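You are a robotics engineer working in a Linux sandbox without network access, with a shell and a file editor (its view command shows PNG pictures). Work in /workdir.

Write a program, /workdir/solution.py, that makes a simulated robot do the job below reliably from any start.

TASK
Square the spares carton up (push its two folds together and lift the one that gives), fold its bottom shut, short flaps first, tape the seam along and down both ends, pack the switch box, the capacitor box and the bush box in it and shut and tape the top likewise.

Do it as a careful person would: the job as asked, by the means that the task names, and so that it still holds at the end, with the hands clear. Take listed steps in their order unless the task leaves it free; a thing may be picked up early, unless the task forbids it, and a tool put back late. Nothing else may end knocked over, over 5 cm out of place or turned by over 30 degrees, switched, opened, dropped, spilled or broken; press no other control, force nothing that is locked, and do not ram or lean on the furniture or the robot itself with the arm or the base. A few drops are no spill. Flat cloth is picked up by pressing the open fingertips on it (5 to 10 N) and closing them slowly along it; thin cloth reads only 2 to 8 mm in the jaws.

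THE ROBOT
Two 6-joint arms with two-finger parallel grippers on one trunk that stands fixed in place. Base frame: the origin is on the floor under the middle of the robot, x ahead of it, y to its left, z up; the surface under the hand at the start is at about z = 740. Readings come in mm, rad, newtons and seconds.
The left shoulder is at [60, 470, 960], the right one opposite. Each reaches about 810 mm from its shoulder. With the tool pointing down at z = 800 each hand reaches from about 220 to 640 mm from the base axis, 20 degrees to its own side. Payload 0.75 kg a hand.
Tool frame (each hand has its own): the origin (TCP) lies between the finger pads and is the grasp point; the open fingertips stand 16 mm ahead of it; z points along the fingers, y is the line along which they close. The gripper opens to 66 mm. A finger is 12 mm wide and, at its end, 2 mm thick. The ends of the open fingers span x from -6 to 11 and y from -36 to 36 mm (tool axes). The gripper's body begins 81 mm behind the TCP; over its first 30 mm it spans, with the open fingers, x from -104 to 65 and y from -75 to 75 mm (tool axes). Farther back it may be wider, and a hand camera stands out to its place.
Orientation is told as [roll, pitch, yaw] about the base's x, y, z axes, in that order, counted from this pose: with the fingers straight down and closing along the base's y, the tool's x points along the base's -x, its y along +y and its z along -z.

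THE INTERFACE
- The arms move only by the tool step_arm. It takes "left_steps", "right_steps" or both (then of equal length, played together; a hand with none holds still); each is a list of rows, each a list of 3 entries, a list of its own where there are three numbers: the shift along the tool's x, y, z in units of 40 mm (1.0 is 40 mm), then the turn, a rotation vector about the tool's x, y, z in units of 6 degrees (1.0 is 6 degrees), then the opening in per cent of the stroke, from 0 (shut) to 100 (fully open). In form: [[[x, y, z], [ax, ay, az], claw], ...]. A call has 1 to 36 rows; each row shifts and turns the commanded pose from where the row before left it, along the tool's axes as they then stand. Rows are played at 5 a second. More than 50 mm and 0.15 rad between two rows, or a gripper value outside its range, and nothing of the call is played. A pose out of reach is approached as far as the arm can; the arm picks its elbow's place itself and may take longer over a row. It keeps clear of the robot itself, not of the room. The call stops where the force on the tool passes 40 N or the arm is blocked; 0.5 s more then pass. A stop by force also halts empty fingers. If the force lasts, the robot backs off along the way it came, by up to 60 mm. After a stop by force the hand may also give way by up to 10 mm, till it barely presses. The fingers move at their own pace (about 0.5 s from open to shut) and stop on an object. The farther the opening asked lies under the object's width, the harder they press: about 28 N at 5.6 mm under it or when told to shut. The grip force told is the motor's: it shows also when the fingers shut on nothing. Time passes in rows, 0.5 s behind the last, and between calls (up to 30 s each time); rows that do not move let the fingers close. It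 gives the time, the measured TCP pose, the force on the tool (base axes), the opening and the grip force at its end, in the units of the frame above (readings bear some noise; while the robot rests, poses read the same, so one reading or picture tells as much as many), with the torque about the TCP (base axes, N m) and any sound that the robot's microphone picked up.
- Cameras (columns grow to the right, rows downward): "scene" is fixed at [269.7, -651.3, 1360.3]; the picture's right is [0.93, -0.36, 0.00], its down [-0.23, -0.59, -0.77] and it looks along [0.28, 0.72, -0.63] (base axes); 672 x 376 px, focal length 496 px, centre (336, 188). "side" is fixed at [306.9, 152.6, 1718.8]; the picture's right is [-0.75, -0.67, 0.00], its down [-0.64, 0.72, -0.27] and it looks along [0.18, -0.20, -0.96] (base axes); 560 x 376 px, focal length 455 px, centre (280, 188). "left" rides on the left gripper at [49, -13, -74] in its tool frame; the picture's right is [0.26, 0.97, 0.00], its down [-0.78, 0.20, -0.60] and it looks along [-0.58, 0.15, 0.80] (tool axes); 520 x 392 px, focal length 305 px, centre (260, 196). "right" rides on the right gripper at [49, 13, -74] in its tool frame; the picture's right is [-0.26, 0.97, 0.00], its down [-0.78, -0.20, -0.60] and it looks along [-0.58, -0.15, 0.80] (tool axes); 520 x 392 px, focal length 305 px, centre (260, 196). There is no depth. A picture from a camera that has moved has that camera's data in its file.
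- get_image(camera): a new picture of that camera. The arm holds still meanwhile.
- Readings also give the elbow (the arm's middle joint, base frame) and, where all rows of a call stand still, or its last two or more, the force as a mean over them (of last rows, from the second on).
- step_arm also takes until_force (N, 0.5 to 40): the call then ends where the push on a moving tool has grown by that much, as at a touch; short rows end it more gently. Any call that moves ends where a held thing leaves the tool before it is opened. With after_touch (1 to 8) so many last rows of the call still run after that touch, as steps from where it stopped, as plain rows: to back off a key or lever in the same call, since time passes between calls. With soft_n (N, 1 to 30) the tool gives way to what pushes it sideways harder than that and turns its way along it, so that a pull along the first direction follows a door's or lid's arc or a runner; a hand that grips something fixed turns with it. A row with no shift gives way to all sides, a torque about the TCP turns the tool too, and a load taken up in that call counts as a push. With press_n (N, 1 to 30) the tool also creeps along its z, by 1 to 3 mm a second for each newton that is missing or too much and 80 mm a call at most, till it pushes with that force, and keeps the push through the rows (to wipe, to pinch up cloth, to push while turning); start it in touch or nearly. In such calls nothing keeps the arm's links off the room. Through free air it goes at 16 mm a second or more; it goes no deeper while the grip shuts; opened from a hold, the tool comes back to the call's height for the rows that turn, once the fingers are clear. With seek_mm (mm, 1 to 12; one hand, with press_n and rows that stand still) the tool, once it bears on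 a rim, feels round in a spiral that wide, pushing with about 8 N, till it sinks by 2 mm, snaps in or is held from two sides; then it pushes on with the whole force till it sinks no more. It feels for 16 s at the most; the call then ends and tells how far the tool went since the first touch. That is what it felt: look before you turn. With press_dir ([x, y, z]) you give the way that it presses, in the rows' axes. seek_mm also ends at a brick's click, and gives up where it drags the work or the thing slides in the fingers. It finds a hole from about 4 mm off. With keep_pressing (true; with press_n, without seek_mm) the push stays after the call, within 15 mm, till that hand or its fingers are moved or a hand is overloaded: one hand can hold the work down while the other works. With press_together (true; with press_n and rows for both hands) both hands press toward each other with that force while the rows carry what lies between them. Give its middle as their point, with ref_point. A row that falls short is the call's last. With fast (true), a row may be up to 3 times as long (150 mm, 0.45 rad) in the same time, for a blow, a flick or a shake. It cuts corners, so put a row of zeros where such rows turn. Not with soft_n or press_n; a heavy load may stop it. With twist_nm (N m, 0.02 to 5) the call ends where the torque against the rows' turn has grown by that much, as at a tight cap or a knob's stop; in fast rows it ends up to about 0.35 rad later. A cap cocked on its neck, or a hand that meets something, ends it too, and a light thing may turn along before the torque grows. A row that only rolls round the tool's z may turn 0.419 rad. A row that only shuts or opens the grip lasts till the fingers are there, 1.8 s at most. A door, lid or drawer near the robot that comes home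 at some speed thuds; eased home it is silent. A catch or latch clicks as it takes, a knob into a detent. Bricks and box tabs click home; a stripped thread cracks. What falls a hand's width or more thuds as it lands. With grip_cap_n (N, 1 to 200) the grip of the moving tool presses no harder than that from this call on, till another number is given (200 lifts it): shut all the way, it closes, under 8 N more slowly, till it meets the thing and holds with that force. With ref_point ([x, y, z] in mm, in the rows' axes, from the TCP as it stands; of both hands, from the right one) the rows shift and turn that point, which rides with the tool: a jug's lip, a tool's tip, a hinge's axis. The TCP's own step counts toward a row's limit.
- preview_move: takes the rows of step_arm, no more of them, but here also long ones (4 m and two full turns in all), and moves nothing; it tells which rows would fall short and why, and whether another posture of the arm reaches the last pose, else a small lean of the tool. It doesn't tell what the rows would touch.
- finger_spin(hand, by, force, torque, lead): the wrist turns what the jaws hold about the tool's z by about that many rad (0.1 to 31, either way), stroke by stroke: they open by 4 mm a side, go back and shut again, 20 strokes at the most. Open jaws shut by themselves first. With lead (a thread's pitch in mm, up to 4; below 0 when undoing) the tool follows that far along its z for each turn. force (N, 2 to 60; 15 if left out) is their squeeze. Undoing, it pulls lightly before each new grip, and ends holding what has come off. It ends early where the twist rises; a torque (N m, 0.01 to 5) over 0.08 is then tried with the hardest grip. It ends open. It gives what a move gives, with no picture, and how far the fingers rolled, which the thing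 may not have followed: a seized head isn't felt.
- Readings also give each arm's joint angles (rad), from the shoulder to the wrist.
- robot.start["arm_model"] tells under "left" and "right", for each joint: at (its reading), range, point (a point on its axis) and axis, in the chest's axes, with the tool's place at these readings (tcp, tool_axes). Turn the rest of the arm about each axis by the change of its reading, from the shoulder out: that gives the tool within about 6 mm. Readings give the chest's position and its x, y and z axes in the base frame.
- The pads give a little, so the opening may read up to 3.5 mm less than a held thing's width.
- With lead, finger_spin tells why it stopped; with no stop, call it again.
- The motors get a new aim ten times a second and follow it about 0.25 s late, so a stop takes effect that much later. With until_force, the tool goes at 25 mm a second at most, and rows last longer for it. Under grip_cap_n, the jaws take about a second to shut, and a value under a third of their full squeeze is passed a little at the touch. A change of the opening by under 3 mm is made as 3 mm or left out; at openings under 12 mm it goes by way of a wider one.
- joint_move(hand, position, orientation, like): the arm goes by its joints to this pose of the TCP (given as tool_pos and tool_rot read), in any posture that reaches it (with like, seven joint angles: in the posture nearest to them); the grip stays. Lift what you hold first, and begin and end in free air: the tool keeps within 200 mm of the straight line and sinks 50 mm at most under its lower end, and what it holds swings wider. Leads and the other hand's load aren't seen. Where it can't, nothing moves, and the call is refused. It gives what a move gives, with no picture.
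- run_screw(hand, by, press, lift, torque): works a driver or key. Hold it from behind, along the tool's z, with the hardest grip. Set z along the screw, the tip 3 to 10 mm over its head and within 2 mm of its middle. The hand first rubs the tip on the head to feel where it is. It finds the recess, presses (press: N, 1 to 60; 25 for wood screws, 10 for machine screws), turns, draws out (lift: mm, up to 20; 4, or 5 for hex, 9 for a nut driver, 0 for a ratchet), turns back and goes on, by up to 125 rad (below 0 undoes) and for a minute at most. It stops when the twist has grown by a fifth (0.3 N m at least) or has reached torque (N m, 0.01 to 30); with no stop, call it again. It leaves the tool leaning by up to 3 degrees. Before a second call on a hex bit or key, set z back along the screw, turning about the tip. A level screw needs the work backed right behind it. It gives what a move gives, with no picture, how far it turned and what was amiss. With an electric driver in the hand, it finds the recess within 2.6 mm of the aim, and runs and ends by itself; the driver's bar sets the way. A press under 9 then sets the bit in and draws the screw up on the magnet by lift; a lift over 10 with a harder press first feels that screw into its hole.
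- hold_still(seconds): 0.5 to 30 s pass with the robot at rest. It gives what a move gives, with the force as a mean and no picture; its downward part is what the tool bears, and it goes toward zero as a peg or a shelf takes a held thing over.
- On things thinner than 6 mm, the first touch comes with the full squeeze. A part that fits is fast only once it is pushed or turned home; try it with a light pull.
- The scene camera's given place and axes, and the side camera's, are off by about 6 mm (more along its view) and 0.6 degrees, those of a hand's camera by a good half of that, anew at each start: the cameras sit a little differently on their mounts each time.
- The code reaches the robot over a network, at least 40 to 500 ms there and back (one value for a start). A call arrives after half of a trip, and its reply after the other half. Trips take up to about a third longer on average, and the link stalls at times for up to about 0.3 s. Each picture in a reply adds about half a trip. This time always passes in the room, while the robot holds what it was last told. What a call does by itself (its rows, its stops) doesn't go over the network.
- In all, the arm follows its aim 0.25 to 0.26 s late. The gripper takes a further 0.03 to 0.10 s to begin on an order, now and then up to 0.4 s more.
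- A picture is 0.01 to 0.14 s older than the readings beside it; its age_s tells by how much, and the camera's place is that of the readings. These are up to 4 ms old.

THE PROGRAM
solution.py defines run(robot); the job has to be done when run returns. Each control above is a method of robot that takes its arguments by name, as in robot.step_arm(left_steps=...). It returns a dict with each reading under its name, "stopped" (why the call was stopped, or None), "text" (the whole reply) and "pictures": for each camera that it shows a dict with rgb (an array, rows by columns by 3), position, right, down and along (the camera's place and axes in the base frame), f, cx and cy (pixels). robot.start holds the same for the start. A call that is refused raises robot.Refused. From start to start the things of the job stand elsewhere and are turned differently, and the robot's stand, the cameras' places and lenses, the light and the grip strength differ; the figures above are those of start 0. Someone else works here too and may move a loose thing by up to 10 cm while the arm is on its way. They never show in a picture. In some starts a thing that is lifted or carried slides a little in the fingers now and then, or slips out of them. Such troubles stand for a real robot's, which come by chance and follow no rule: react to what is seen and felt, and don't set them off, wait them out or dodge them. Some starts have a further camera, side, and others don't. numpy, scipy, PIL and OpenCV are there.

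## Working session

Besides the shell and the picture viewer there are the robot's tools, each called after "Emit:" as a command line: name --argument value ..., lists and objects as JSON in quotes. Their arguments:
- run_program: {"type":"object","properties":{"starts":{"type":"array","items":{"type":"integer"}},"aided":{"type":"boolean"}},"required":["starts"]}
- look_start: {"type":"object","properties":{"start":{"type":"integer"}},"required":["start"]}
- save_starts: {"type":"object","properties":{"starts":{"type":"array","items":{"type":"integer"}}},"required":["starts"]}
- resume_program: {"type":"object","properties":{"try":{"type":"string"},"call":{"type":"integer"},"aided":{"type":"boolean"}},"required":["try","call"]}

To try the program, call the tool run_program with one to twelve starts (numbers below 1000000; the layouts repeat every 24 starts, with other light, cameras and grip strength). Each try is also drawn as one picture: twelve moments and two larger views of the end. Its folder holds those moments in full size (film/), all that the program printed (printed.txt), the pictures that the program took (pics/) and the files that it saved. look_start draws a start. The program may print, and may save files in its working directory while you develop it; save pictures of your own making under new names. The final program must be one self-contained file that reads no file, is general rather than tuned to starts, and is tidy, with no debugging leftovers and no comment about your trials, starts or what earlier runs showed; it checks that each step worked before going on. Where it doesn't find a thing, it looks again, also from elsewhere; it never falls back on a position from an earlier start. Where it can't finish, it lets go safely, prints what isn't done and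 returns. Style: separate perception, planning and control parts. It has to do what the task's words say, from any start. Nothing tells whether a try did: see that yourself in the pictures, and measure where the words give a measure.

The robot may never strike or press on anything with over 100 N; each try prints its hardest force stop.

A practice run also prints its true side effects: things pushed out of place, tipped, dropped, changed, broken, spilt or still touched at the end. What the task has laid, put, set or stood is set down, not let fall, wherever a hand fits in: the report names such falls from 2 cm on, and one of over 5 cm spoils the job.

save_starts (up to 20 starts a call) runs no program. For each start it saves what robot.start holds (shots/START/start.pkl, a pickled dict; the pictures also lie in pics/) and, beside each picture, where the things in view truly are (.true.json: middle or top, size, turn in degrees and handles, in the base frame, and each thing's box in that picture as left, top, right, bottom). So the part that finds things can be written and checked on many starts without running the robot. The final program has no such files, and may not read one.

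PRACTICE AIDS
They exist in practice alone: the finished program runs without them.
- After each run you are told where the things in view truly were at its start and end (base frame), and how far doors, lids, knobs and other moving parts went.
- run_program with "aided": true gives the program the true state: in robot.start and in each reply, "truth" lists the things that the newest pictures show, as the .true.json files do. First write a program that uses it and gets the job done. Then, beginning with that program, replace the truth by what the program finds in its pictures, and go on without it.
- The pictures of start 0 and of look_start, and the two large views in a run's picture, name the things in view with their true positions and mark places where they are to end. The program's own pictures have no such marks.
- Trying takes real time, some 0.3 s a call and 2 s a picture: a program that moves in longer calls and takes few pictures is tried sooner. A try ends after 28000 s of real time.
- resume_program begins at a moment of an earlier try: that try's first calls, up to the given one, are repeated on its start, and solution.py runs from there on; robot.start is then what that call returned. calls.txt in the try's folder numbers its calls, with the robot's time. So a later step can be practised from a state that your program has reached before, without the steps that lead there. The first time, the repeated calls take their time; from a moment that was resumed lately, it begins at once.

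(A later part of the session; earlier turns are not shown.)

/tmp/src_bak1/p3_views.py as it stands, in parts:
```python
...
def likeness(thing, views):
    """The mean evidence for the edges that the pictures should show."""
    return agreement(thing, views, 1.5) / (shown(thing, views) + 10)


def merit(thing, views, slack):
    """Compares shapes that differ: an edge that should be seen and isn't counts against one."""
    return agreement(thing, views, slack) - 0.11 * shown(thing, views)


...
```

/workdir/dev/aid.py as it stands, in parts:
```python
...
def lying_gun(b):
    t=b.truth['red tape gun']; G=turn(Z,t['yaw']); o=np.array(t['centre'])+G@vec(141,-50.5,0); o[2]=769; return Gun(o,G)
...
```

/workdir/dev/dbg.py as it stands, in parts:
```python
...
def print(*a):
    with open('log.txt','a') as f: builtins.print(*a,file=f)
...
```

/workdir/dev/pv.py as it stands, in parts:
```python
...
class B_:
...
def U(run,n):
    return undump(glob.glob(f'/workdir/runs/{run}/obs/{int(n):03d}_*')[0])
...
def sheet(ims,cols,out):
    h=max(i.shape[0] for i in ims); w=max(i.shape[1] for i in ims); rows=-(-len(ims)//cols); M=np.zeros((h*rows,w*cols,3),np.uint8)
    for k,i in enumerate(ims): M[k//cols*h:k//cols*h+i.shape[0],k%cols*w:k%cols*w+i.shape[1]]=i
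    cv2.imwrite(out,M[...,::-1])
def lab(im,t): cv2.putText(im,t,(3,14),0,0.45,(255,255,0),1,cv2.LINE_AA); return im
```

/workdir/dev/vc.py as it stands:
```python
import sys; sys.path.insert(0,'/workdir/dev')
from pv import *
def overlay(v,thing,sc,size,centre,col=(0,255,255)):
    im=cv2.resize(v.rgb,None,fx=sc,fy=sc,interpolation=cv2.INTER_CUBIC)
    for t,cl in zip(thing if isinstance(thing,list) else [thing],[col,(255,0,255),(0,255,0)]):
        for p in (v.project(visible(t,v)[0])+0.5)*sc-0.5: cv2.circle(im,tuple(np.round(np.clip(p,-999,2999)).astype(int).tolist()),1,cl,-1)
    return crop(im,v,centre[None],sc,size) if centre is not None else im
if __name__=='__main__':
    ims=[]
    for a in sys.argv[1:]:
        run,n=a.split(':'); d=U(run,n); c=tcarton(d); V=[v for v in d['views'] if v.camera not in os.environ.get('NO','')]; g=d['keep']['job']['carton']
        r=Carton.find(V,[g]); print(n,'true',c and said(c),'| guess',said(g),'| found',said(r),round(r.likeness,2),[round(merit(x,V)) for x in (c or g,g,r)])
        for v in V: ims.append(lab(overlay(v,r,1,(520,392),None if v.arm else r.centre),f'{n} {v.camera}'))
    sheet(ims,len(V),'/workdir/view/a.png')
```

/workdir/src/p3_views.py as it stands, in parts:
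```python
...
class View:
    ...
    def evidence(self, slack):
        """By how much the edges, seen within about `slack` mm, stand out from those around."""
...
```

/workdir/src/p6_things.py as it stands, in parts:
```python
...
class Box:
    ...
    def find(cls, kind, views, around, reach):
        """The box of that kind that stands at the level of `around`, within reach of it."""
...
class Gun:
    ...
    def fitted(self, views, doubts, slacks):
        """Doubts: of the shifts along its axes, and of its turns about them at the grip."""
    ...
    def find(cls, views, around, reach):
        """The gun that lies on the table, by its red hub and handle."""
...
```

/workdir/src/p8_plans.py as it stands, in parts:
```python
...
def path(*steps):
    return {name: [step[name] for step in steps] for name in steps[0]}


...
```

```bash
cd /workdir/dev; ls ../runs/078_start3/obs | grep gun; cat > /tmp/t.py <<'E'
import sys; sys.path.insert(0,'/workdir/dev')
from vc import *
ims=[]
for a,n in (('078_start3',171),):
    d=U(a,n); V=d['views']; t=lying_gun(B_(d)); g=Gun.find(V,t.at(Gun.ROLL),140); f=t.fitted(V,(10,10,0,0,0,5),(3,2,2))
    print(a,I(g.origin-t.origin),round(g.likeness,2),round(likeness(g,V),2),'from truth',I(f.origin-t.origin),round(f.likeness,2),merit(g,V,1.5),merit(f,V,1.5),evidence(g,V,1.5),evidence(f,V,1.5))
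    for v in V: ims.append(lab(overlay(v,[g,f],1 if v.arm else 2.5,(520,392),None if v.arm else t.at(Gun.ROLL)),f'{a} {n}'))
    while len(ims)%3: ims.append(ims[-1]*0)
sheet(ims,3,'/workdir/view/a.png')
E
python3 /tmp/t.py; sed -n 75,125p ../src/p3_views.py
```

```text
154_confirm_gun.pkl
162_look_for_gun.pkl
171_confirm_gun.pkl
183_confirm_gun.pkl
195_confirm_gun.pkl
420_confirm_gun.pkl
078_start3 [4 23 0] 0.28 0.28 from truth [-3 -1 0] 0.28 53.5913818359375 58.26104789733887 [ 86. 295.] [ 94.5 329. ]
    def evidence(self, slack):
        """By how much the edges, seen within about `slack` mm, stand out from those around."""
        def blurred(image, width):
            for _ in range(3):
                image = cv2.blur(image, (2 * round(width) + 1,) * 2)
            return image

        if slack not in self.slacks:
            width = max(0.6, slack * self.f / (280 if self.arm else 880))
            self.slacks[slack] = np.float32(np.hypot(width, 0.8)) * np.array([
                cv2.GaussianBlur(image, (0, 0), width) - blurred(image, 2.5 * width + 4) for image in self.edges])
        return self.slacks[slack]

    def crossing(self, points, tangents):
        """For edges through these points: their pixels, which of the twelve directions they take, and their normals."""
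        pixels = self.project(points)
        run = self.project(points + tangents) - pixels
        angle = np.arctan2(run[:, 1], run[:, 0])
        return pixels, np.round(angle * 12 / np.pi) % 12, np.column_stack([-np.sin(angle), np.cos(angle)])

    def support(self, points, tangents, slack, shifts=np.zeros((1, 3))):
        """The evidence for edges through these points along the tangents, for each shift of them."""
        columns, rows = np.moveaxis(self.project(points + shifts[:, None]), 2, 0)
        where = (self.crossing(points, tangents)[1] + 0 * rows, rows, columns)
        return ndimage.map_coordinates(self.evidence(slack), where, order=int(len(shifts) == 1)).sum(axis=1)

    def nearest_edges(self, points, tangents, slack):
        """Across each edge: its normal in pixels a mm, how many mm off the picture has it, and how surely."""
        pixels, direction, normals = self.crossing(points, tangents)
        scale = self.f / np.maximum((points - self.place) @ self.axes[:, 2], 120)[:, None]
        offsets = np.linspace(-2 * slack, 2 * slack, 41)
        columns, rows = np.moveaxis(pixels + offsets[:, None, None] * normals * scale, 2, 0)
        strength = ndimage.map_coordinates(self.edges, (direction + 0 * rows, rows, columns), order=1)
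        best = (strength * np.exp(-0.3 * (offsets[:, None] / slack) ** 2)).argmax(axis=0)
        return normals / scale, offsets[best], strength[best, np.arange(len(best))]

    def shows(self, points):
        return ndimage.map_coordinates(~self.robot, self.project(points).T[::-1], order=0)

    def coloured(self, hues, saturation):
        hue, vivid, bright = np.moveaxis(cv2.cvtColor(cv2.GaussianBlur(self.rgb, (0, 0), 0.6), cv2.COLOR_RGB2HSV), 2, 0)
        return ((2.0 * hue - hues[0]) % 360 <= hues[1] - hues[0]) & (vivid > 255 * saturation) & (bright > 35)


def table_features(view):
    """Features of the picture as laid on the table: places there, turns, descriptors and pixels."""
    origin, across, down = vec(720, 420, TABLE + 5), -Y / 1.2, -X / 1.2
    grey, seen = view.mapped(cv2.cvtColor(view.rgb, cv2.COLOR_RGB2GRAY), origin, across, down, (1010, 580))
    mask = cv2.erode(seen.astype(np.uint8), np.ones((7, 7)))
    points, descriptors = cv2.SIFT_create(contrastThreshold=0.008).detectAndCompute(grey, mask)
    if len(points) < 2:
```

View /workdir/view/a.png

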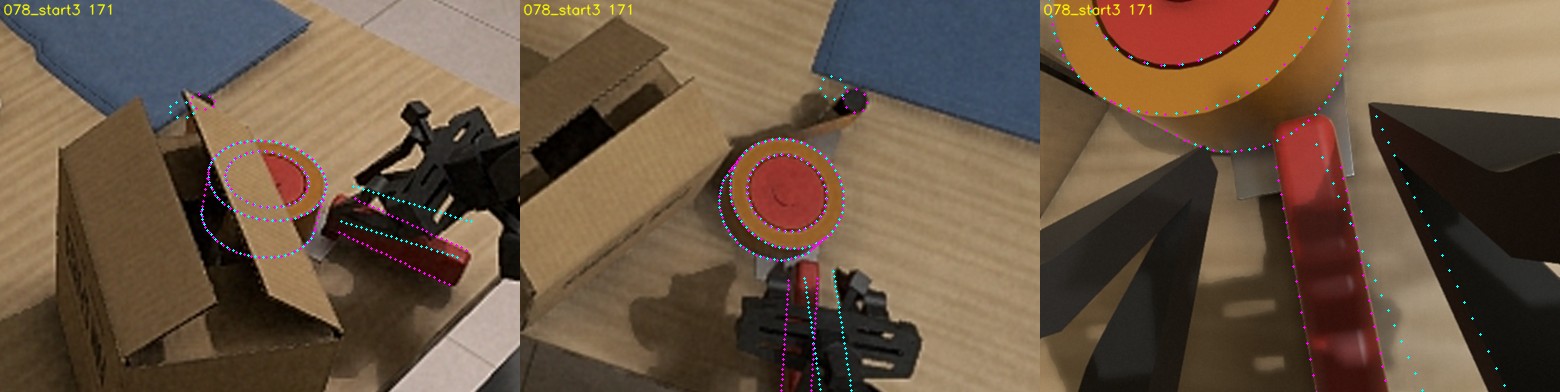

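```bash
cd /workdir; wc -l src/*; cat src/p1_base.py src/p2_control.py
```

```text
   85 src/p1_base.py
  370 src/p2_control.py
  199 src/p3_views.py
  111 src/p3b_fit.py
   31 src/p4_flat.py
  130 src/p5_carton.py
  156 src/p6_things.py
   77 src/p7_eyes.py
  126 src/p7b_scene.py
  216 src/p8_plans.py
  384 src/p9_job.py
   85 src/p9b_run.py
 1970 total
from collections import Counter, namedtuple
from contextlib import suppress
from functools import cached_property, partial
from itertools import product
from operator import attrgetter, itemgetter

import cv2
import numpy as np
from scipy import ndimage
from scipy.optimize import least_squares
from scipy.spatial.transform import Rotation

# ---------------------------------------------------------------------------
# Geometry. Millimetres, degrees (joints in radians) and newtons; base frame.
# ---------------------------------------------------------------------------

X, Y, Z = np.eye(3)
SIDES = (("left", 1), ("right", -1))


class Trouble(Exception):
    """A step cannot be carried through."""


class Mishap(Trouble):
    """An attempt was cut short; another one may work."""


class Slip(Mishap):
    """The robot felt a held thing go."""


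class OutOfReach(Mishap):
    """The robot could not take a pose on the way."""


def vec(*values):
    return np.array(values, float)


def unit(v):
    return v / np.linalg.norm(v)


def sin(degrees):
    return np.sin(np.radians(degrees))


def cos(degrees):
    return np.cos(np.radians(degrees))


def tan(degrees):
    return np.tan(np.radians(degrees))


def bearing(v):
    return np.degrees(np.arctan2(v[1], v[0]))


def wrap(degrees, period=360):
    return (degrees + period / 2) % period - period / 2


def from_rotvec(v):
    return Rotation.from_rotvec(v).as_matrix()


def rotvec(R):
    return Rotation.from_matrix(R).as_rotvec()


def turn(axis, degrees):
    return from_rotvec(unit(axis) * np.radians(degrees))


def angle_between(R1, R2):
    return np.degrees(np.linalg.norm(rotvec(R1.T @ R2)))


def axes(z, x=None, y=None):
    """Axes (as columns) with the given z, and x or y as near as can be to the given one."""
    z = unit(z)
    x = np.cross(y, z) if x is None else x - z * (z @ x)
    return np.column_stack([unit(x), np.cross(z, unit(x)), z])


# ---------------------------------------------------------------------------
# Control: arm model and motion of the two hands.
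# ---------------------------------------------------------------------------

Goal = namedtuple("Goal", "p R gap push", defaults=(None, np.zeros(3)))
Goal.__doc__ = "A TCP pose, the opening in mm (None keeps it) and the force the hand exerts there."

FINGERTIP = vec(0, 0, 16)
FULL_GAP = 66.0
CAMERA_PLACE, CAMERA_AIM = vec(49, -13, -74), vec(-0.44, 0.10, 0.89)
WAY_SHARES = np.linspace(0, 1, 21)

Block = namedtuple("Block", "centre axes half")
Load = namedtuple("Load", "balls weight centre contact", defaults=((), 0, np.zeros(3), np.zeros(3)))
Load.__doc__ = "What a hand carries, in its axes: balls that cover it, its weight, and where it meets the work."


def at_tip(p, R, gap=None, push=np.zeros(3)):
    return Goal(p - R @ FINGERTIP, R, gap, push)


def leaning(side, lean):
    """Fingers down and side by side along x, the hand leaning to its own side with its camera outward."""
    return axes(vec(0, -side * sin(lean), -cos(lean)), x=side * Y)


def block_between(low, high):
    return Block((vec(*low) + high) / 2, np.eye(3), (vec(*high) - low) / 2)


def distance_to(block, points):
    outside = np.abs((points - block.centre) @ block.axes) - block.half
    return np.linalg.norm(np.maximum(outside, 0), axis=-1) + np.minimum(outside.max(axis=-1), 0)


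def apart(centres_a, radii_a, centres_b, radii_b):
    """The least gap between two sets of balls."""
    distances = np.linalg.norm(centres_a[..., None, :] - centres_b[..., None, :, :], axis=-1)
    return (distances - radii_a[:, None] - radii_b).min(axis=(-2, -1))


class Arm:
    """Kinematics of one arm, and how far its soft joints give."""

    LIMITS = np.array([[-3.054, 3.054], [-1.815, 1.222], [0.035, 3.107],
                       [-3.054, 3.054], [-1.833, 2.199], [-3.054, 3.054]])
    UPPER, FORE, HAND = vec(59.55, 0, 300), 300.0, 199.7
    STIFFNESS = vec(85, 254, 259, 51, 330, 50)
    FRICTION = vec(4.0, 10.5, 7.0, 3.0, 2.0, 4.0) / 1000
    SAG = vec(0, 2.7, -1.0, 0, 2.0, 0) / 1000

    def __init__(self, side):
        self.shoulder = vec(60, 470 * side, 960)
        self.sense = -side
        self.offsets = np.zeros(6)

    def chain(self, q):
        """TCP position, tool axes, and a point and the direction of each joint's axis."""
        def about_z(a):
            c, s = np.cos(a), self.sense * np.sin(a)
            return np.array([[c, -s, 0], [s, c, 0], [0, 0, 1]])

        def about_y(a):
            c, s = np.cos(a), np.sin(a)
            return np.array([[c, 0, s], [0, 1, 0], [-s, 0, c]])

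        base = about_z(q[0])
        fore = base @ about_y(q[1] + q[2])
        rolled = fore @ about_z(q[3])
        tool = rolled @ about_y(q[4]) @ about_z(q[5])
        elbow = self.shoulder + base @ about_y(q[1]) @ self.UPPER
        wrist = elbow + self.FORE * fore[:, 2]
        points = np.array([self.shoulder, self.shoulder, elbow, wrist, wrist, wrist])
        directions = np.array([self.sense * Z, base[:, 1], base[:, 1], self.sense * fore[:, 2],
                               rolled[:, 1], self.sense * tool[:, 2]])
        return wrist + self.HAND * tool[:, 2], tool, points, directions

    def pose(self, q):
        return self.chain(q)[:2]

    def postures(self, p, R):
        """Both wrist postures for a pose."""
        w = p - self.HAND * R[:, 2] - self.shoulder
        upper, offset = np.linalg.norm(self.UPPER), np.arctan2(self.UPPER[0], self.UPPER[2])
        bend = np.arccos(np.clip((w @ w - upper ** 2 - self.FORE ** 2) / (2 * upper * self.FORE), -1, 1))
        lift = (np.arctan2(np.hypot(w[0], w[1]), w[2]) - offset
                - np.arctan2(self.FORE * np.sin(bend), upper + self.FORE * np.cos(bend)))
        q = vec(self.sense * np.arctan2(w[1], w[0]), lift, bend + offset, 0, 0, 0)
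        M = self.pose(q)[1].T @ R
        return [np.r_[q[:3], self.sense * np.arctan2(k * M[1, 2], k * M[0, 2]),
                      k * np.arccos(np.clip(M[2, 2], -1, 1)),
                      self.sense * np.arctan2(k * M[2, 1], -k * M[2, 0])] for k in (1, -1)]

    def follow(self, start, p, R):
        """Joint angles near `start` for a pose; damped, so a straight wrist is passed smoothly."""
        q, damping = start, 100.0
        for _ in range(4):
            at, tool, points, directions = self.chain(q)
            J = np.vstack([np.cross(directions, at - points).T, 100 * directions.T])
            error = np.r_[p - at, 100 * rotvec(R @ tool.T)]
            step = np.linalg.solve(J.T @ J + damping * np.eye(6), J.T @ error - damping * (q - start))
            low, high = self.LIMITS.T + self.offsets
            q = np.clip(q + step * min(1, 0.4 / (np.abs(step).max() + 1e-9)), low + 0.03, high - 0.03)
            q[2] = max(q[2], 0.4)
        return q

    def wrist_way(self, start, end):
        """Even steps of the joints; where the wrist has to pass straight, its two rolls pause meanwhile."""
        even = start + (end - start) * WAY_SHARES[:, None]
        if start[4] * end[4] < 0:
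            share = np.round(20 * np.clip(start[4] / (start[4] - end[4]), 0.3, 0.7)) / 20
            rolls = np.interp(WAY_SHARES, (0, share - 0.1, share + 0.1, 1), (0, share, share, 1))
            even[:, 3:] = start[3:] + (end - start)[3:] * rolls[:, None]
            even[:, 4] = np.interp(WAY_SHARES, (0, share - 0.1, share + 0.1, 1),
                                   (start[4], 0.33 * np.sign(start[4]), 0.33 * np.sign(end[4]), end[4]))
        return even

    def way(self, start, end, bulge):
        """Joint angles from start to end, with the TCP going straight or along a bow."""
        first, last = self.pose(start)[0], self.pose(end)[0]
        way = []
        for k, even in zip(WAY_SHARES, self.wrist_way(start, end)):
            q, aim = even.copy(), first + (last - first) * k + bulge * (4 * k * (1 - k)) ** 0.7
            for _ in range(4):
                at, _, points, directions = self.chain(q)
                J = np.cross(directions, at - points)[:3].T
                step = np.linalg.solve(J.T @ J + 900 * np.eye(3), J.T @ (aim - at) - 900 * (q - even)[:3])
                q[:3] = np.clip(q[:3] + np.clip(step, -0.4, 0.4), (-3, -1.75, 0.45), (3, 1.12, 2.98))
            way.append(q)
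        return np.array(way)

    def room(self, q):
        """Distance in radians from the joint limits, the stretched elbow and the straight wrist."""
        low, high = self.LIMITS.T + self.offsets
        return min((q - low).min(), (high - q).min(), q[2] - 0.35, abs(q[4]) - 0.12)

    def as_read(self, q):
        """The pose that the robot takes these true joint angles for."""
        return self.pose(q - self.offsets)

    def give(self, q, forces=()):
        """By how much the joints yield to gravity and to forces that the hand exerts at points in its axes."""
        p, tool, points, directions = self.chain(q)
        torque = np.zeros(6)
        for force, point in forces:
            torque -= np.cross(directions, p + tool @ point - points) @ force
        for weight, where, joints in ((3.87, p - 100 * tool[:, 2], 6), (2.7, points[3], 3), (7.5, points[2], 2)):
            torque[:joints] -= weight * np.cross(directions, where - points)[:joints, 2]
        return torque / 1000 / self.STIFFNESS + self.SAG


class Hand:
    """What one hand was last told, and where it truly is by its last reading."""

    def __init__(self, name, side, reading):
        self.name, self.side, self.arm = name, side, Arm(side)
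        self.read(reading)
        self.q, self.push, self.drag = self.joints, np.zeros(3), np.zeros(6)
        self.gap, self.load, self.adrift = FULL_GAP, Load(), False
        self.aim = (self.arm.pose(self.q - self.give(self.q, self.push))[0], np.diag([-1.0, 1, -1]))

    def read(self, reading):
        def value(key):
            return np.array(reading[f"{self.name}_{key}"], float)

        self.read_joints = value("joint angles")[[0, 1, 3, 4, 5, 6]]
        self.joints = self.read_joints + self.arm.offsets
        self.p, self.R = self.arm.pose(self.joints)
        self.force, self.opening = value("contact_force"), float(value("opening"))

    def calibrate(self, offsets):
        self.q = self.q + offsets - self.arm.offsets
        self.arm.offsets = offsets

    def give(self, q, push):
        return self.arm.give(q, [(push, self.load.contact), (self.load.weight * Z, self.load.centre)])

    def halt(self):
        """After a stop the robot takes its pose of that moment, which isn't told, as its command."""
        self.q, self.push, self.drag = self.joints, -self.force - self.load.weight * Z, np.zeros(6)
        self.aim, self.adrift = self.arm.as_read(self.q - self.give(self.q, self.push)), True

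    def settle(self):
        """At rest in free air, a wide miss is the error of the assumed command. Tells if the hand is in place."""
        p, R = self.arm.pose(self.q)
        there = np.linalg.norm(self.p - p) < 14 and np.abs(self.joints - self.q).max() < 0.3
        if self.adrift or not there:
            self.aim, self.adrift = (self.aim[0] + self.p - p, self.R @ R.T @ self.aim[1]), False
            self.q = self.joints
        return there

    def posture(self, goals):
        """The joint angles at the first goal that leave the most room along all of them, with that room."""
        def rated(start):
            q, room = start, min(self.arm.room(start), 0.2)
            for a, b in zip(goals, goals[1:]):
                count = int(rows_between(a, b, 40, 8)) + 1
                for i in range(1, count + 1):
                    goal = blend(a, b, i / count)
                    q = self.arm.follow(q, goal.p, goal.R)
                    room = min(room, self.arm.room(q) - 0.02 * angle_between(self.arm.pose(q)[1], goal.R))
            return room - 0.004 * np.abs(start - self.q).sum() - 0.02 * (start[4] * self.q[4] < 0), start

        return max(map(rated, self.arm.postures(*goals[0][:2])), key=lambda option: option[0])

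    @property
    def goal(self):
        return Goal(*self.arm.pose(self.q), self.gap, self.push)

    @property
    def tip(self):
        return self.p + self.R @ FINGERTIP

    def balls(self, q, gap=None):
        """Centres and radii of balls that cover the arm, the hand and what it carries."""
        p, R, points, _ = self.arm.chain(q)
        half = (self.gap if gap is None else gap) / 2
        fingers = [(0, s * (half + 0.6 * r), z, r) for s in (1, -1) for z, r in ((8, 8), (-20, 14), (-55, 22))]
        body = [(0, y, -96, 26) for y in (-55, -18, 18, 55)] + [
            (-85, 0, -111, 38), (-40, 0, -130, 26), (50, -13 * self.side, -82, 22),
            (0, 0, -130, 45), (0, 0, -175, 38), (0, 0, -215, 38)]
        local = np.array(fingers + body + list(self.load.balls))
        links = np.vstack([np.linspace(points[3], points[2], 6), np.linspace(points[2], points[1], 5)[1:3]])
        return np.vstack([p + local[:, :3] @ R.T, links]), np.r_[local[:, 3], np.full(8, 36)]

    def row(self, q, gap, push):
        """The row that brings the arm to q, leading it by its sag and friction."""
        self.drag = np.clip(self.drag + (q - self.q) / 0.006, -1, 1)
        p, R = self.arm.as_read(q - self.give(q, push) + self.drag * self.arm.FRICTION)
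        shift, spin = self.aim[1].T @ (p - self.aim[0]), rotvec(self.aim[1].T @ R)
        shift *= min(1, 49 / (np.linalg.norm(shift) + 1e-9))
        spin *= min(1, 0.148 / (np.linalg.norm(spin) + 1e-9))
        self.aim = (self.aim[0] + self.aim[1] @ shift, self.aim[1] @ from_rotvec(spin))
        self.q, self.gap, self.push = q, gap, push
        return [(shift / 40).tolist(), (np.degrees(spin) / 6).tolist(), float(np.clip(100 * gap / FULL_GAP, 0, 100))]


def blend(a, b, k):
    return Goal(a.p + (b.p - a.p) * k, a.R @ from_rotvec(rotvec(a.R.T @ b.R) * k),
                a.gap if b.gap is None else b.gap, a.push + (b.push - a.push) * k)


def rows_between(a, b, step, spin):
    return max(np.linalg.norm(b.p - a.p) / step, angle_between(a.R, b.R) / spin,
               np.linalg.norm(b.push - a.push) / 5, 1)


def as_paths(paths):
    """Lists of goals of one length, by hand; a shorter one waits at its end."""
    paths = {name: goals if isinstance(goals, list) else [goals] for name, goals in paths.items()}
    length = max(len(goals) for goals in paths.values())
    return {name: goals + goals[-1:] * (length - len(goals)) for name, goals in paths.items()}


class Control:
    """Moves the hands along paths of goals and takes pictures."""

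    def __init__(self, robot):
        self.robot, self.obstacles, self.heard = robot, list, ""
        self.hands = {name: Hand(name, side, robot.start) for name, side in SIDES}
        self.left, self.right = self.hands["left"], self.hands["right"]
        self.cameras = list(robot.start["pictures"])

    def call(self, control, **arguments):
        reply = getattr(self.robot, control)(**arguments)
        self.heard += str(reply.get("heard", ""))
        if "left_tool_pos" in reply:
            for hand in self.hands.values():
                hand.read(reply)
        return reply

    def picture(self, camera):
        return self.call("get_image", camera=camera)["pictures"][camera]

    def lift(self, height, step=15):
        self.move({name: Goal(hand.goal.p + height * Z, hand.goal.R) for name, hand in self.hands.items()}, step)

    def wait(self, seconds):
        self.call("hold_still", seconds=seconds)

    def move(self, paths, step=25, spin=6, rest=1, **options):
        """Straight lines through the goals, at most `step` mm and `spin` degrees a row."""
        paths = as_paths(paths)
        last = {name: self.hands[name].goal for name in paths}
        plan = {name: [(self.hands[name].q,)] for name in paths}
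        for goals in zip(*paths.values()):
            count = int(np.ceil(max(rows_between(last[name], goal, step, spin)
                                    for name, goal in zip(paths, goals)) - 0.01))
            for name, goal in zip(paths, goals):
                for i in range(1, count + 1):
                    g = blend(last[name], goal, i / count)
                    plan[name].append((self.hands[name].arm.follow(plan[name][-1][0], g.p, g.R), g.gap, g.push))
                last[name] = g
        self.play({name: states[1:] for name, states in plan.items()}, rest, **options)

    def swing(self, paths, step=40, spin=7.5, rest=1):
        """Through free air to the first goal of each path, in the posture that suits the whole path."""
        paths = as_paths(paths)
        ends = {name: self.hands[name].posture(goals)[1] for name, goals in paths.items()}
        for _ in range(4):
            ways = self.clearest(ends)
            marks, spent = self.timing(ways, step, spin)
            plan = {}
            for name, way in ways.items():
                gap = self.hands[name].gap if paths[name][0].gap is None else paths[name][0].gap
                states = np.transpose([np.interp(marks, spent, joint) for joint in way.T])
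                plan[name] = [(q, gap, np.zeros(3)) for q in states]
            try:
                self.play(plan, rest)
            except OutOfReach:
                step, spin = 0.6 * step, 0.6 * spin
                continue
            if all([self.hands[name].settle() for name in plan]):
                return
        raise Mishap("an arm does not get to its place")

    def timing(self, ways, step, spin):
        """Where the rows fall on the ways, and the ways' points, both counted in rows' worth of motion."""
        effort = np.zeros(len(WAY_SHARES) - 1)
        for name, way in ways.items():
            poses = [Goal(*self.hands[name].arm.pose(q)) for q in way]
            effort = np.max([effort, np.abs(np.diff(way, axis=0)).max(axis=1) / 0.2,
                             [np.linalg.norm(b.p - a.p) / step for a, b in zip(poses, poses[1:])],
                             [angle_between(a.R, b.R) / spin for a, b in zip(poses, poses[1:])]], axis=0)
        spent = np.r_[0, np.cumsum(effort + 1e-6)]
        return np.linspace(0, spent[-1], int(np.ceil(spent[-1])) + 1)[1:], spent

    def clearest(self, ends):
        """Of several bows to the given joint angles, those that keep best clear of things and of each other."""
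        def want(clearance, margin):
            ramp = np.minimum(clearance[0] + 120 * WAY_SHARES, clearance[-1] + 120 * WAY_SHARES[::-1])
            return (np.maximum(np.minimum(ramp, margin) - clearance, 0) ** 2).sum()

        def option(hand, bulge):
            way = hand.arm.way(hand.q, ends[hand.name], bulge) if hand.name in ends else [hand.q] * len(WAY_SHARES)
            balls = [hand.balls(q) for q in way]
            centres, radii = np.array([b[0] for b in balls]), balls[0][1]
            cost = sum(want((distance_to(block, centres) - radii).min(axis=1), 25) for block in self.obstacles())
            return cost + 0.2 * np.linalg.norm(bulge), way, centres, radii

        def joint_cost(pair):
            (cost_a, _, *balls_a), (cost_b, _, *balls_b) = pair
            return cost_a + cost_b + want(apart(*balls_a, *balls_b), 30)

        options = {name: [] for name in self.hands}
        for bulges in ([(0, 0, 0)], [(0, 0, 60), (0, 0, 120), (0, 70, 50)],
                       [(-70, 0, 100), (0, 0, 180), (-50, 90, 130), (0, 150, 60), (70, 0, 100), (-50, -70, 130)]):
            for name, hand in self.hands.items():
                if name in ends or not options[name]:
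                    options[name] += [option(hand, vec(x, hand.side * y, z)) for x, y, z in bulges]
            best = min(product(*options.values()), key=joint_cost)
            if joint_cost(best) < 60:
                break
        return {name: chosen[1] for name, chosen in zip(self.hands, best) if name in ends}

    def play(self, plan, rest, **options):
        """Sends joint states as rows."""
        plan = {name: states + states[-1:] * rest for name, states in plan.items()}
        for first in range(0, len(next(iter(plan.values()))), 36):
            steps = {name + "_steps": [self.hands[name].row(*state) for state in states[first:first + 36]]
                     for name, states in plan.items()}
            reply = self.call("step_arm", **steps, **options)
            if reply["stopped"] or "out of reach" in reply["text"]:
                for name in plan:
                    self.hands[name].halt()
                if not reply["stopped"]:
                    raise OutOfReach("a pose is out of reach")
                raise (Slip if "left the tool" in reply["stopped"] else Mishap)(reply["stopped"])
```

```bash
cd /workdir; cat src/p9_job.py
```

```text
# ---------------------------------------------------------------------------
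# Control: the pieces of work.
# ---------------------------------------------------------------------------

class Worker:
    def __init__(self, control, scene):
        self.control, self.scene = control, scene
        self.move, self.swing, self.carried = control.move, control.swing, None

    def withdraw(self):
        """Takes the hands off the work after a mishap, and sets down what they still carry."""
        hands = self.control.hands
        if not 17 < hands["right"].opening < 30:
            self.scene.hold(None)
        if self.carried and abs(hands["left"].opening - self.carried.size[1] + 1.5) > 4:
            self.carry(None)
        for _ in range(3):
            with suppress(Mishap):
                self.move({name: Goal(hand.p, hand.R, hand.gap if hand.load.weight else min(hand.opening + 12, FULL_GAP))
                           for name, hand in hands.items()}, rest=3)
                self.move({name: [Goal(hand.p - 15 * hand.R[:, 2] + 10 * Z, hand.R),
                                  Goal(hand.p - 15 * hand.R[:, 2] + np.clip(960 - hand.p[2], 70, 170) * Z, hand.R)]
                           for name, hand in hands.items() if hand.p[2] < 1020} or {"left": hands["left"].goal}, 12)
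                break
        if self.scene.held:
            self.return_gun()
        if self.carried:
            self.return_box()

    # Squaring up

    def drag_flat(self, place):
        hands = partial(on_flat, self.scene.flat, place)
        self.swing(path(hands(0, 70), hands(0, 12), hands(1, 12)))
        self.move(hands(0, 40))
        self.scene.confirm_flat()
        self.move(hands(0, 32))
        self.move(hands(0, 12, 9), 6, rest=2)
        self.move(path(*[hands(share, 12, 9) for share in np.linspace(0, 1, 5)]), 10)
        self.move(hands(1, 60))

    def open_flat(self):
        """Pushes the folds together, lifts the right one, and follows it up as the carton gives."""
        def folds(left, right, rise, *rest):
            return at_folds(flat.middle + left * along + Z, flat.middle - right * along + rise * Z, *rest)

        def opened(shear, force=3):
            share = np.interp(shear, (45, 85), (0, 1))
            left = (1 - share) * (flat.middle + 185 * along) + share * (place + 113 * Y) + 8 * Z
            right = left + vec(0, -229 - 150 * cos(shear), 150 * sin(shear) - 16)
            return at_folds(left, right, force, np.interp(shear, (45, 85), (28, 36)) * vec(1, 0) + (0, -8), 0)

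        flat, place = self.scene.flat, opening_place(self.scene)
        along = turn(Z, flat.yaw) @ Y
        high = {name: goal._replace(p=goal.p + 60 * Z) for name, goal in folds(198, 198, 2, 0, (16, 12), 0).items()}
        self.swing(path(high, opened(88)))
        self.scene.confirm_flat()
        self.scene.expect(*[Carton(*place[:2], 0, True, False, shear) for shear in (38, 26, 50)])
        self.move(folds(197, 197, 2, 0, (16, 12)), 10)
        self.move(path(folds(186, 186, 2, 2, (18, 14)), folds(187, 187, 2, 9, (18, 14))), 3, rest=2)
        self.move(path(folds(187, 185, 38, 10, (22, 11)), folds(187, 185, 38, 12, (29, 5))), 5, 3)
        if self.span() < 364:
            raise Mishap("the fingers lost the folds")
        self.move(folds(187, 185, 38, 21, (29, 5)), 6, 3, rest=4)
        for force, *leans in ((19, 30, 3), (22, 30, 3), (22, 30, -4), (23, 34, -10), (23, 34, 8), (23, 25, 0)):
            self.move(folds(187, 179, 72, force, leans), 7, 3, rest=2)
            if self.span() < 365:
                break
        else:
            self.move(path(folds(187, 185, 38, 9, (22, 11)), folds(187, 187, 3, 8, (18, 14))), 5, 3)
            raise Mishap("the folds did not give")
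        self.move(path(*[opened(shear) for shear in (45, 60, 75, 90)]), 10, 4)
        self.control.wait(3)
        left = opened(90, 0)["left"]
        rights = [at_tip(place + vec(0, -116 - 150 * cos(shear), 150 * sin(shear) - 8), leaning(-1, -4))
                  for shear in (70, 50, 36)]
        self.move({"right": rights + [rights[-1]._replace(p=rights[-1].p + vec(0, -15, 15)),
                                      rights[-1]._replace(p=rights[-1].p + vec(0, 0, 100))],
                   "left": [left] * 3 + [left._replace(p=left.p + vec(0, 25, 20)),
                                         left._replace(p=left.p + vec(0, 35, 90))]}, 15)
        self.scene.done()

    def span(self):
        return np.linalg.norm(self.control.left.tip - self.control.right.tip)

    def crease_walls(self):
        """Folds the walls as far past square as they go, from where they spring back to square."""
        def corner(*how):
            return {"right": over_corner(carton, *how)}

        carton = self.scene.carton
        start = carton.shear
        self.swing({"right": [over_corner(carton, start, off=15, up=55), over_corner(carton, 136)],
                    "left": [at_left_fold(carton, 35, 50), at_left_fold(carton)]})
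        self.scene.confirm_carton()
        self.scene.expect(*[carton.but(shear=shear) for shear in (89, 75, 60)])
        self.move({"right": over_corner(carton, start, off=15, up=2),
                   "left": at_left_fold(carton, 12, 0, 1)}, 10)
        self.move(corner(start, 3) | {"left": at_left_fold(carton, 0, 0, 2)}, 6)
        self.move(path(*[corner(*how) for how in ((45, 4, 1), (58, 4, 1), (70, 5, 2), (85, 6, 4), (95, 6, 8),
                                                  (102, 4, 17)) if how[0] > start]), 8, rest=2)
        self.move({"left": [at_left_fold(carton, 35, 35), at_left_fold(carton, 140, 150, 0, 30)]})
        self.move(path(corner(110, 3, 17), corner(120, 2, 16), corner(130, 1, 16), corner(137, 1, 16)), 8)
        self.control.wait(4)
        self.move(path(corner(120, 0, 4), corner(100, 0, 2), corner(90, 0, 0, 15), corner(90, 0, 0, 15, 70)), 10)
        self.scene.done()

    # Turning the carton

    def stand_up(self):
        """Pinches both short flaps of the lying carton and sets it on its other end."""
        def tipped(share):
            centre = carton.centre + (goal.centre - carton.centre) * share
            centre[2] = TABLE + 22 + max(78 * cos(90 * share) + height * sin(90 * share), 93 + (height - 78) * share)
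            return by_short_flaps(centre, carton.yaw + (goal.yaw - carton.yaw) * share, 90 * share, 0, force=0.6)

        def lying(gap, back=0, up=0):
            return by_short_flaps(carton.centre + up * Z, carton.yaw, 0, gap, back)

        def standing(gap, up=0):
            return by_short_flaps(goal.centre + up * Z, goal.yaw, 90, gap)

        carton = self.scene.carton
        goal, height = Carton(*FOLDING_POSE, False, carton.closed), Carton.standing_height(carton.closed)
        arc = [tipped(share) for share in np.linspace(0, 1, 7)]
        self.swing(path(lying(50, 65, 90), lying(50, 65), lying(50), *arc, standing(0)))
        self.move(lying(50, 65))
        self.scene.confirm_carton()
        self.scene.expect(goal)
        self.move(lying(50), 15)
        self.move(lying(0), rest=3)
        self.move(path(*arc), 20, 5)
        self.move(standing(0, -2), 7)
        self.move(standing(40), rest=2)
        self.move(standing(40, 68))
        self.scene.done()

    def lay_down(self):
        """Takes the standing carton between the fingertips and lays it over with its upper end away."""
        def tipped(share):
            centre = carton.centre + (end - carton.centre) * share
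            centre[2] = TABLE + 22 + max(123 * cos(90 * share) + 78 * sin(90 * share), 125 - 38 * share)
            return by_end_walls(centre, carton.yaw * (1 - share), 90 * share, 11)

        def standing(force, off=0, up=0):
            return by_end_walls(carton.centre + up * Z, carton.yaw, 0, force, off)

        def lying(force, off=0, up=0, back=0):
            return by_end_walls(end + up * Z - back * X, 0, 90, force, off)

        carton, end = self.scene.carton, LYING_PLACE + 78.5 * Z
        arc = [tipped(share) for share in np.linspace(0, 1, 7)]
        self.swing(path(standing(0, 40, 25), standing(0), *arc, lying(0), lying(0, 40, 70)))
        self.scene.confirm_carton()
        self.scene.expect(Carton(*LYING_PLACE[:2], 0, True, True))
        self.move(standing(0, 15))
        self.move(path(standing(1), standing(11)), 6, rest=2)
        self.move(arc[0], 10)
        self.move(path(*arc[1:], lying(11, 0, 10)), 15)
        self.move(lying(11, 0, -2), 5)
        self.move(path(lying(0, 15), lying(0, 40, 70), lying(0, 30, 150, 40)), 12)
        self.scene.done()

    def slide(self, pose):
        start = self.scene.carton
        stations = [start.but(x=x, y=y, yaw=yaw) for x, y, yaw in np.linspace((start.x, start.y, start.yaw), pose, 7)]
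        carrying = [at_end_edges(station, 7) for station in stations]
        self.swing(path(at_end_edges(start, 0, 14, 52), *carrying, at_end_edges(stations[-1], 0, 14, 50)))
        self.scene.confirm_carton()
        self.scene.expect(stations[-1])
        self.move(at_end_edges(start, 0, 13), 15)
        self.move(path(at_end_edges(start, 1), carrying[0]), 5)
        self.move(path(*carrying[1:]), 10, 4)
        self.move(path(at_end_edges(stations[-1], 0, 12), at_end_edges(stations[-1], 0, 14, 50)), 12)
        self.scene.done()

    # Flaps

    def approach_flaps(self, goals, flaps):
        self.swing(path(*goals))
        self.scene.confirm_carton()
        self.scene.expect(self.scene.carton.but(flaps=flaps))
        self.move(goals[1])

    def spread(self, long):
        carton = self.scene.carton
        goals = spreading(carton, long)
        self.approach_flaps(goals, (*carton.flaps[:2], -53, -53) if long else (-53, -53, *carton.flaps[2:]))
        self.move(path(*goals[2:]), 10)
        self.control.wait(3)
        self.control.lift(100)
        self.scene.done()

    def fold_shorts(self):
        goals = folding_shorts(self.scene.carton)
        self.approach_flaps(goals, (81, 81, *self.scene.carton.flaps[2:]))
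        self.move(path(*goals[2:]), 10)
        self.control.wait(8)
        self.move(path(*[{name: Goal(goal.p, goal.R) for name, goal in goals[i].items()} for i in (-3, -5, -6)]), 15)
        self.control.lift(70)
        self.scene.done()

    def fold_longs(self):
        """Both long flaps in and down. If one is in already, its hand goes first and holds the carton."""
        def hands(*stations, sides=(1, -1)):
            return {name: [at_long_flap(carton, side, *station) for station in stations]
                    for name, side in SIDES if side in sides}

        carton = self.scene.carton
        goals, closing = behind_longs(carton), ((45, 53, 3), (60, 53, 5), (75, 53, 7), (92, 50, 9))
        self.swing(path(*goals, *[both(lambda side: at_long_flap(carton, side, angle, 56, 0)) for angle in (20, 50, 92)]))
        self.scene.confirm_carton()
        self.scene.expect(*[carton.but(flaps=(87, 87, *longs)) for longs in ((52, 52), (52, 0), (0, 52))])
        self.move(path(*goals[1:]), 10)
        if max(carton.flaps[2:]) > 35:
            for side in (1, -1) if carton.flaps[2] > carton.flaps[3] else (-1, 1):
                self.move(hands((0, 58, 1), (25, 56, 2), *closing, sides=[side]), 8)
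        else:
            self.move(hands((0, 58, 3), (14, 58, 6)), 10)
            self.pass_short_flaps(hands)
            self.move(hands(*closing), 8)
        self.control.wait(8)
        self.control.lift(90)
        self.scene.done()

    def pass_short_flaps(self, hands):
        """The long flaps catch on the edges of the short ones, and creep past them under a steady push."""
        def reached():
            left, right = self.control.left.tip - carton.top, self.control.right.tip - carton.top
            return bearing((left[2] + right[2], 2 * Carton.HALF_SHORT + 4 - (left - right) @ carton.v))

        carton, force = self.scene.carton, 8
        for _ in range(20):
            if (angle := reached()) > 30:
                return
            self.move(hands((angle + 6, 57, force)), 5, rest=7)
            force = min(force + (reached() < angle + 1.5), 14)
        raise Mishap("the long flaps are caught on the short ones")

    # Tape

    def free_gun(self):
        """Cloth that is caught under the roller would come along, so it is held down and the gun pushed out of it."""
        def hand(*how):
            return {"right": behind_roller(self.scene.gun, lean, *how)}

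        lean = lean_behind_roller(self.control.right, self.scene.gun)
        self.swing(path(hand(FULL_GAP, 130, 0, 85), hand(6, 0), hand(FULL_GAP, 0)))
        self.scene.confirm_gun()
        self.move(path(hand(6, 70), hand(6, 25)), 14)
        self.move(path(hand(6, 10), hand(6, 0, 2), hand(6, 0, 15)), 5, rest=2)
        gaps = np.arange(13, min(self.scene.snag + 56, FULL_GAP), 3.3)
        self.move(path(*[hand(gap, 0, 15) for gap in np.repeat(gaps, 2)]), rest=5)
        self.move(path(hand(gaps[-4], 0, 6), hand(gaps[-4], 15), hand(gaps[-4], 80)), 10)
        self.scene.look_for_gun()

    def tape(self):
        self.take_gun()
        self.lay_tape()
        self.return_gun()

    def take_gun(self):
        """Grips the handle lightly and raises it until it rests against the hand, then grips hard."""
        def hand(*how):
            return {"right": over_handle(self.scene.gun, roll, *how)}

        roll = handle_roll(self.control.right, self.scene.gun)
        self.swing(path(hand(45, 10, 50), hand(0, 0, 50), hand(45, 14, 0, 25), hand(95, 26, 0, 30)))
        self.scene.confirm_gun()
        self.move(hand(0, 0, 50), 10)
        self.move(hand(0, 0, 0), rest=5, grip_cap_n=10)
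        self.scene.hold(gun_in_hand(50))
        with suppress(Slip):
            self.move(path(hand(25, 6, 0, 8), hand(45, 14, 0, 25)), 8, rest=2)
        self.move(hand(45, 14, 0, 25), rest=2, grip_cap_n=200)
        self.scene.hold(gun_in_hand(42))
        if not 17 < self.control.right.opening < 25:
            raise Mishap("the handle is not square in the jaws")
        self.move(hand(95, 26, 0, 30), 14)

    def return_gun(self):
        def hand(up, pitch, gap):
            return {"right": over_handle(self.scene.gun, roll, up, pitch, gap)}

        self.scene.gun = self.scene.gun_place
        roll = handle_roll(self.control.right, self.scene.gun)
        self.swing(path(hand(95, 26, 0), hand(0, 0, 0)), 25, 5)
        self.move(hand(35, 12, 0), 20)
        self.move(path(hand(17, 6, 0), hand(0, 0, 0)), 7)
        self.scene.hold(None)
        self.move(hand(0, 0, 50), rest=2)
        self.move(hand(50, 10, 50))

    def lay_tape(self):
        """One strip: up the right end wall, along the seam, down the left end wall, and cut off."""
        def roll(*stations, step=6):
            goals = [rolling(carton, self.scene.held, *station) for station in stations]
            self.move({"right": [goal._replace(p=goal.p + trim) for goal in goals]}, step, 4)
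            miss = self.scene.held.moved(*goals[-1][:2]).origin - self.scene.held.moved(right.p, right.R).origin
            trim[:] += 0.7 * (carton.v * (miss @ carton.v) if trim.any() else miss)

        def left(place, *stations, step=20):
            self.move({"left": [place(carton, *station) for station in stations]}, step)

        carton, right, trim = self.scene.carton, self.control.right, np.zeros(3)
        self.swing({"left": [on_long_flaps(carton, 70, 85), on_long_flaps(carton, 70, 0)]})
        self.scene.confirm_carton()
        left(on_long_flaps, (70, 42), (70, 15, 8), (70, 2, 14), step=8)
        self.scene.expect(carton.but(flaps=(90,) * 4))
        self.scene.done()
        self.swing({"right": [rolling(carton, self.scene.held, *station) for station in (
            (-180, 20, 0), (-125, -55, -8), (-125, 14, 0), (20, 14, 20), (125, 12, 55), (125, -60, 62),
            (132, -60, 33))]}, 25, 5)
        roll((-160, -56, 0), step=18)
        self.scene.measure_grip()
        for force in (6.5, 8.5, 10.5):
            roll((-133, -58, 0), (-125, -58, 0, force))
            self.control.heard = ""
            roll((-125, -20, 0, force, 1))
            if "rip" in self.control.heard:
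                break
            roll((-135, -20, 0))
        else:
            raise Mishap("the tape does not take")
        roll((-125, 2, 0, force, 1), (-125, 12, 0, 3, 1), (-122, 22, 0), (-99, 22, 0))
        roll((-97, 13.5, 0, 1, -6))
        roll((-70, 13.5, 0, 1, -6), (-30, 13.5, 3, 1, -6), (0, 13.5, 5, 1, -6), step=9)
        left(on_long_flaps, (70, 5), (110, 60), (170, 80), step=15)
        self.swing({"left": [beside_seam(carton, 100, 55), beside_seam(carton, 0, 1)]})
        roll((40, 13.5, 22, 1, -6), (80, 13.5, 42, 1, -6), step=10)
        left(beside_seam, (50, 45), (0, 20), (0, 2, 12))
        roll((116, 13.5, 54, 1, -6))
        roll((122, 14, 55), (142, 10, 55), (142, -15, 55))
        left(beside_seam, (0, 2, 13, 5))
        for force in (7, 9, 11):
            self.control.heard = ""
            roll((129, -13, 55), (125, -13, 55, -force))
            roll((125, -61, 55, -force, -1), (125, -50, 53, -force))
            if "rip" in self.control.heard:
                break
        roll((128, -48, 33, -4.5))
        roll((130, -40, 24, -4.5))
        roll((155, -44, 28), (165, 50, 25), (120, 130, 15), step=15)
        left(beside_seam, (0, 30), (100, 70))
        roll((0, 110, 0), step=25)

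    # Packing

    def pack(self, kind):
        def placing(*how):
            return {"left": in_carton(self.scene.carton, kind, *how)}

        def picking(*how):
            return {"left": above_box(self.scene.boxes[kind], *how)}

        self.swing(path(picking(130, FULL_GAP), picking(0, FULL_GAP), picking(170, FULL_GAP), placing(175), placing(0))
                   | {"right": RIGHT_ASIDE})
        self.move(picking(68, FULL_GAP, 25))
        self.scene.confirm_box(kind)
        self.move(path(picking(55, FULL_GAP), picking(0, FULL_GAP)), 11)
        self.move(picking(0, kind.size[1] - 8), rest=3)
        if abs(self.control.left.opening - kind.size[1] + 1.5) > 4:
            raise Mishap(f"the {kind.name} is not square in the jaws")
        self.carry(kind)
        self.move(path(picking(170, None), placing(175), placing(30)))
        self.move(placing(0), 8)
        self.carry(None)
        self.move(placing(0, kind.size[1] + 7), rest=2)
        self.move(placing(170))
        self.scene.confirm_packed(kind)

    def carry(self, kind):
        self.carried, self.control.left.load = kind, Load([(0, 0, 15, 42)], 0.8) if kind else Load()

    def return_box(self):
        def over(height, gap=None):
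            return {"left": above_box(box, height, gap)}

        box = self.scene.boxes[self.carried]
        self.move(path(over(170), over(25)))
        self.move(over(0), 8)
        self.carry(None)
        self.move(over(0, FULL_GAP), rest=2)
        self.move(over(130))
```

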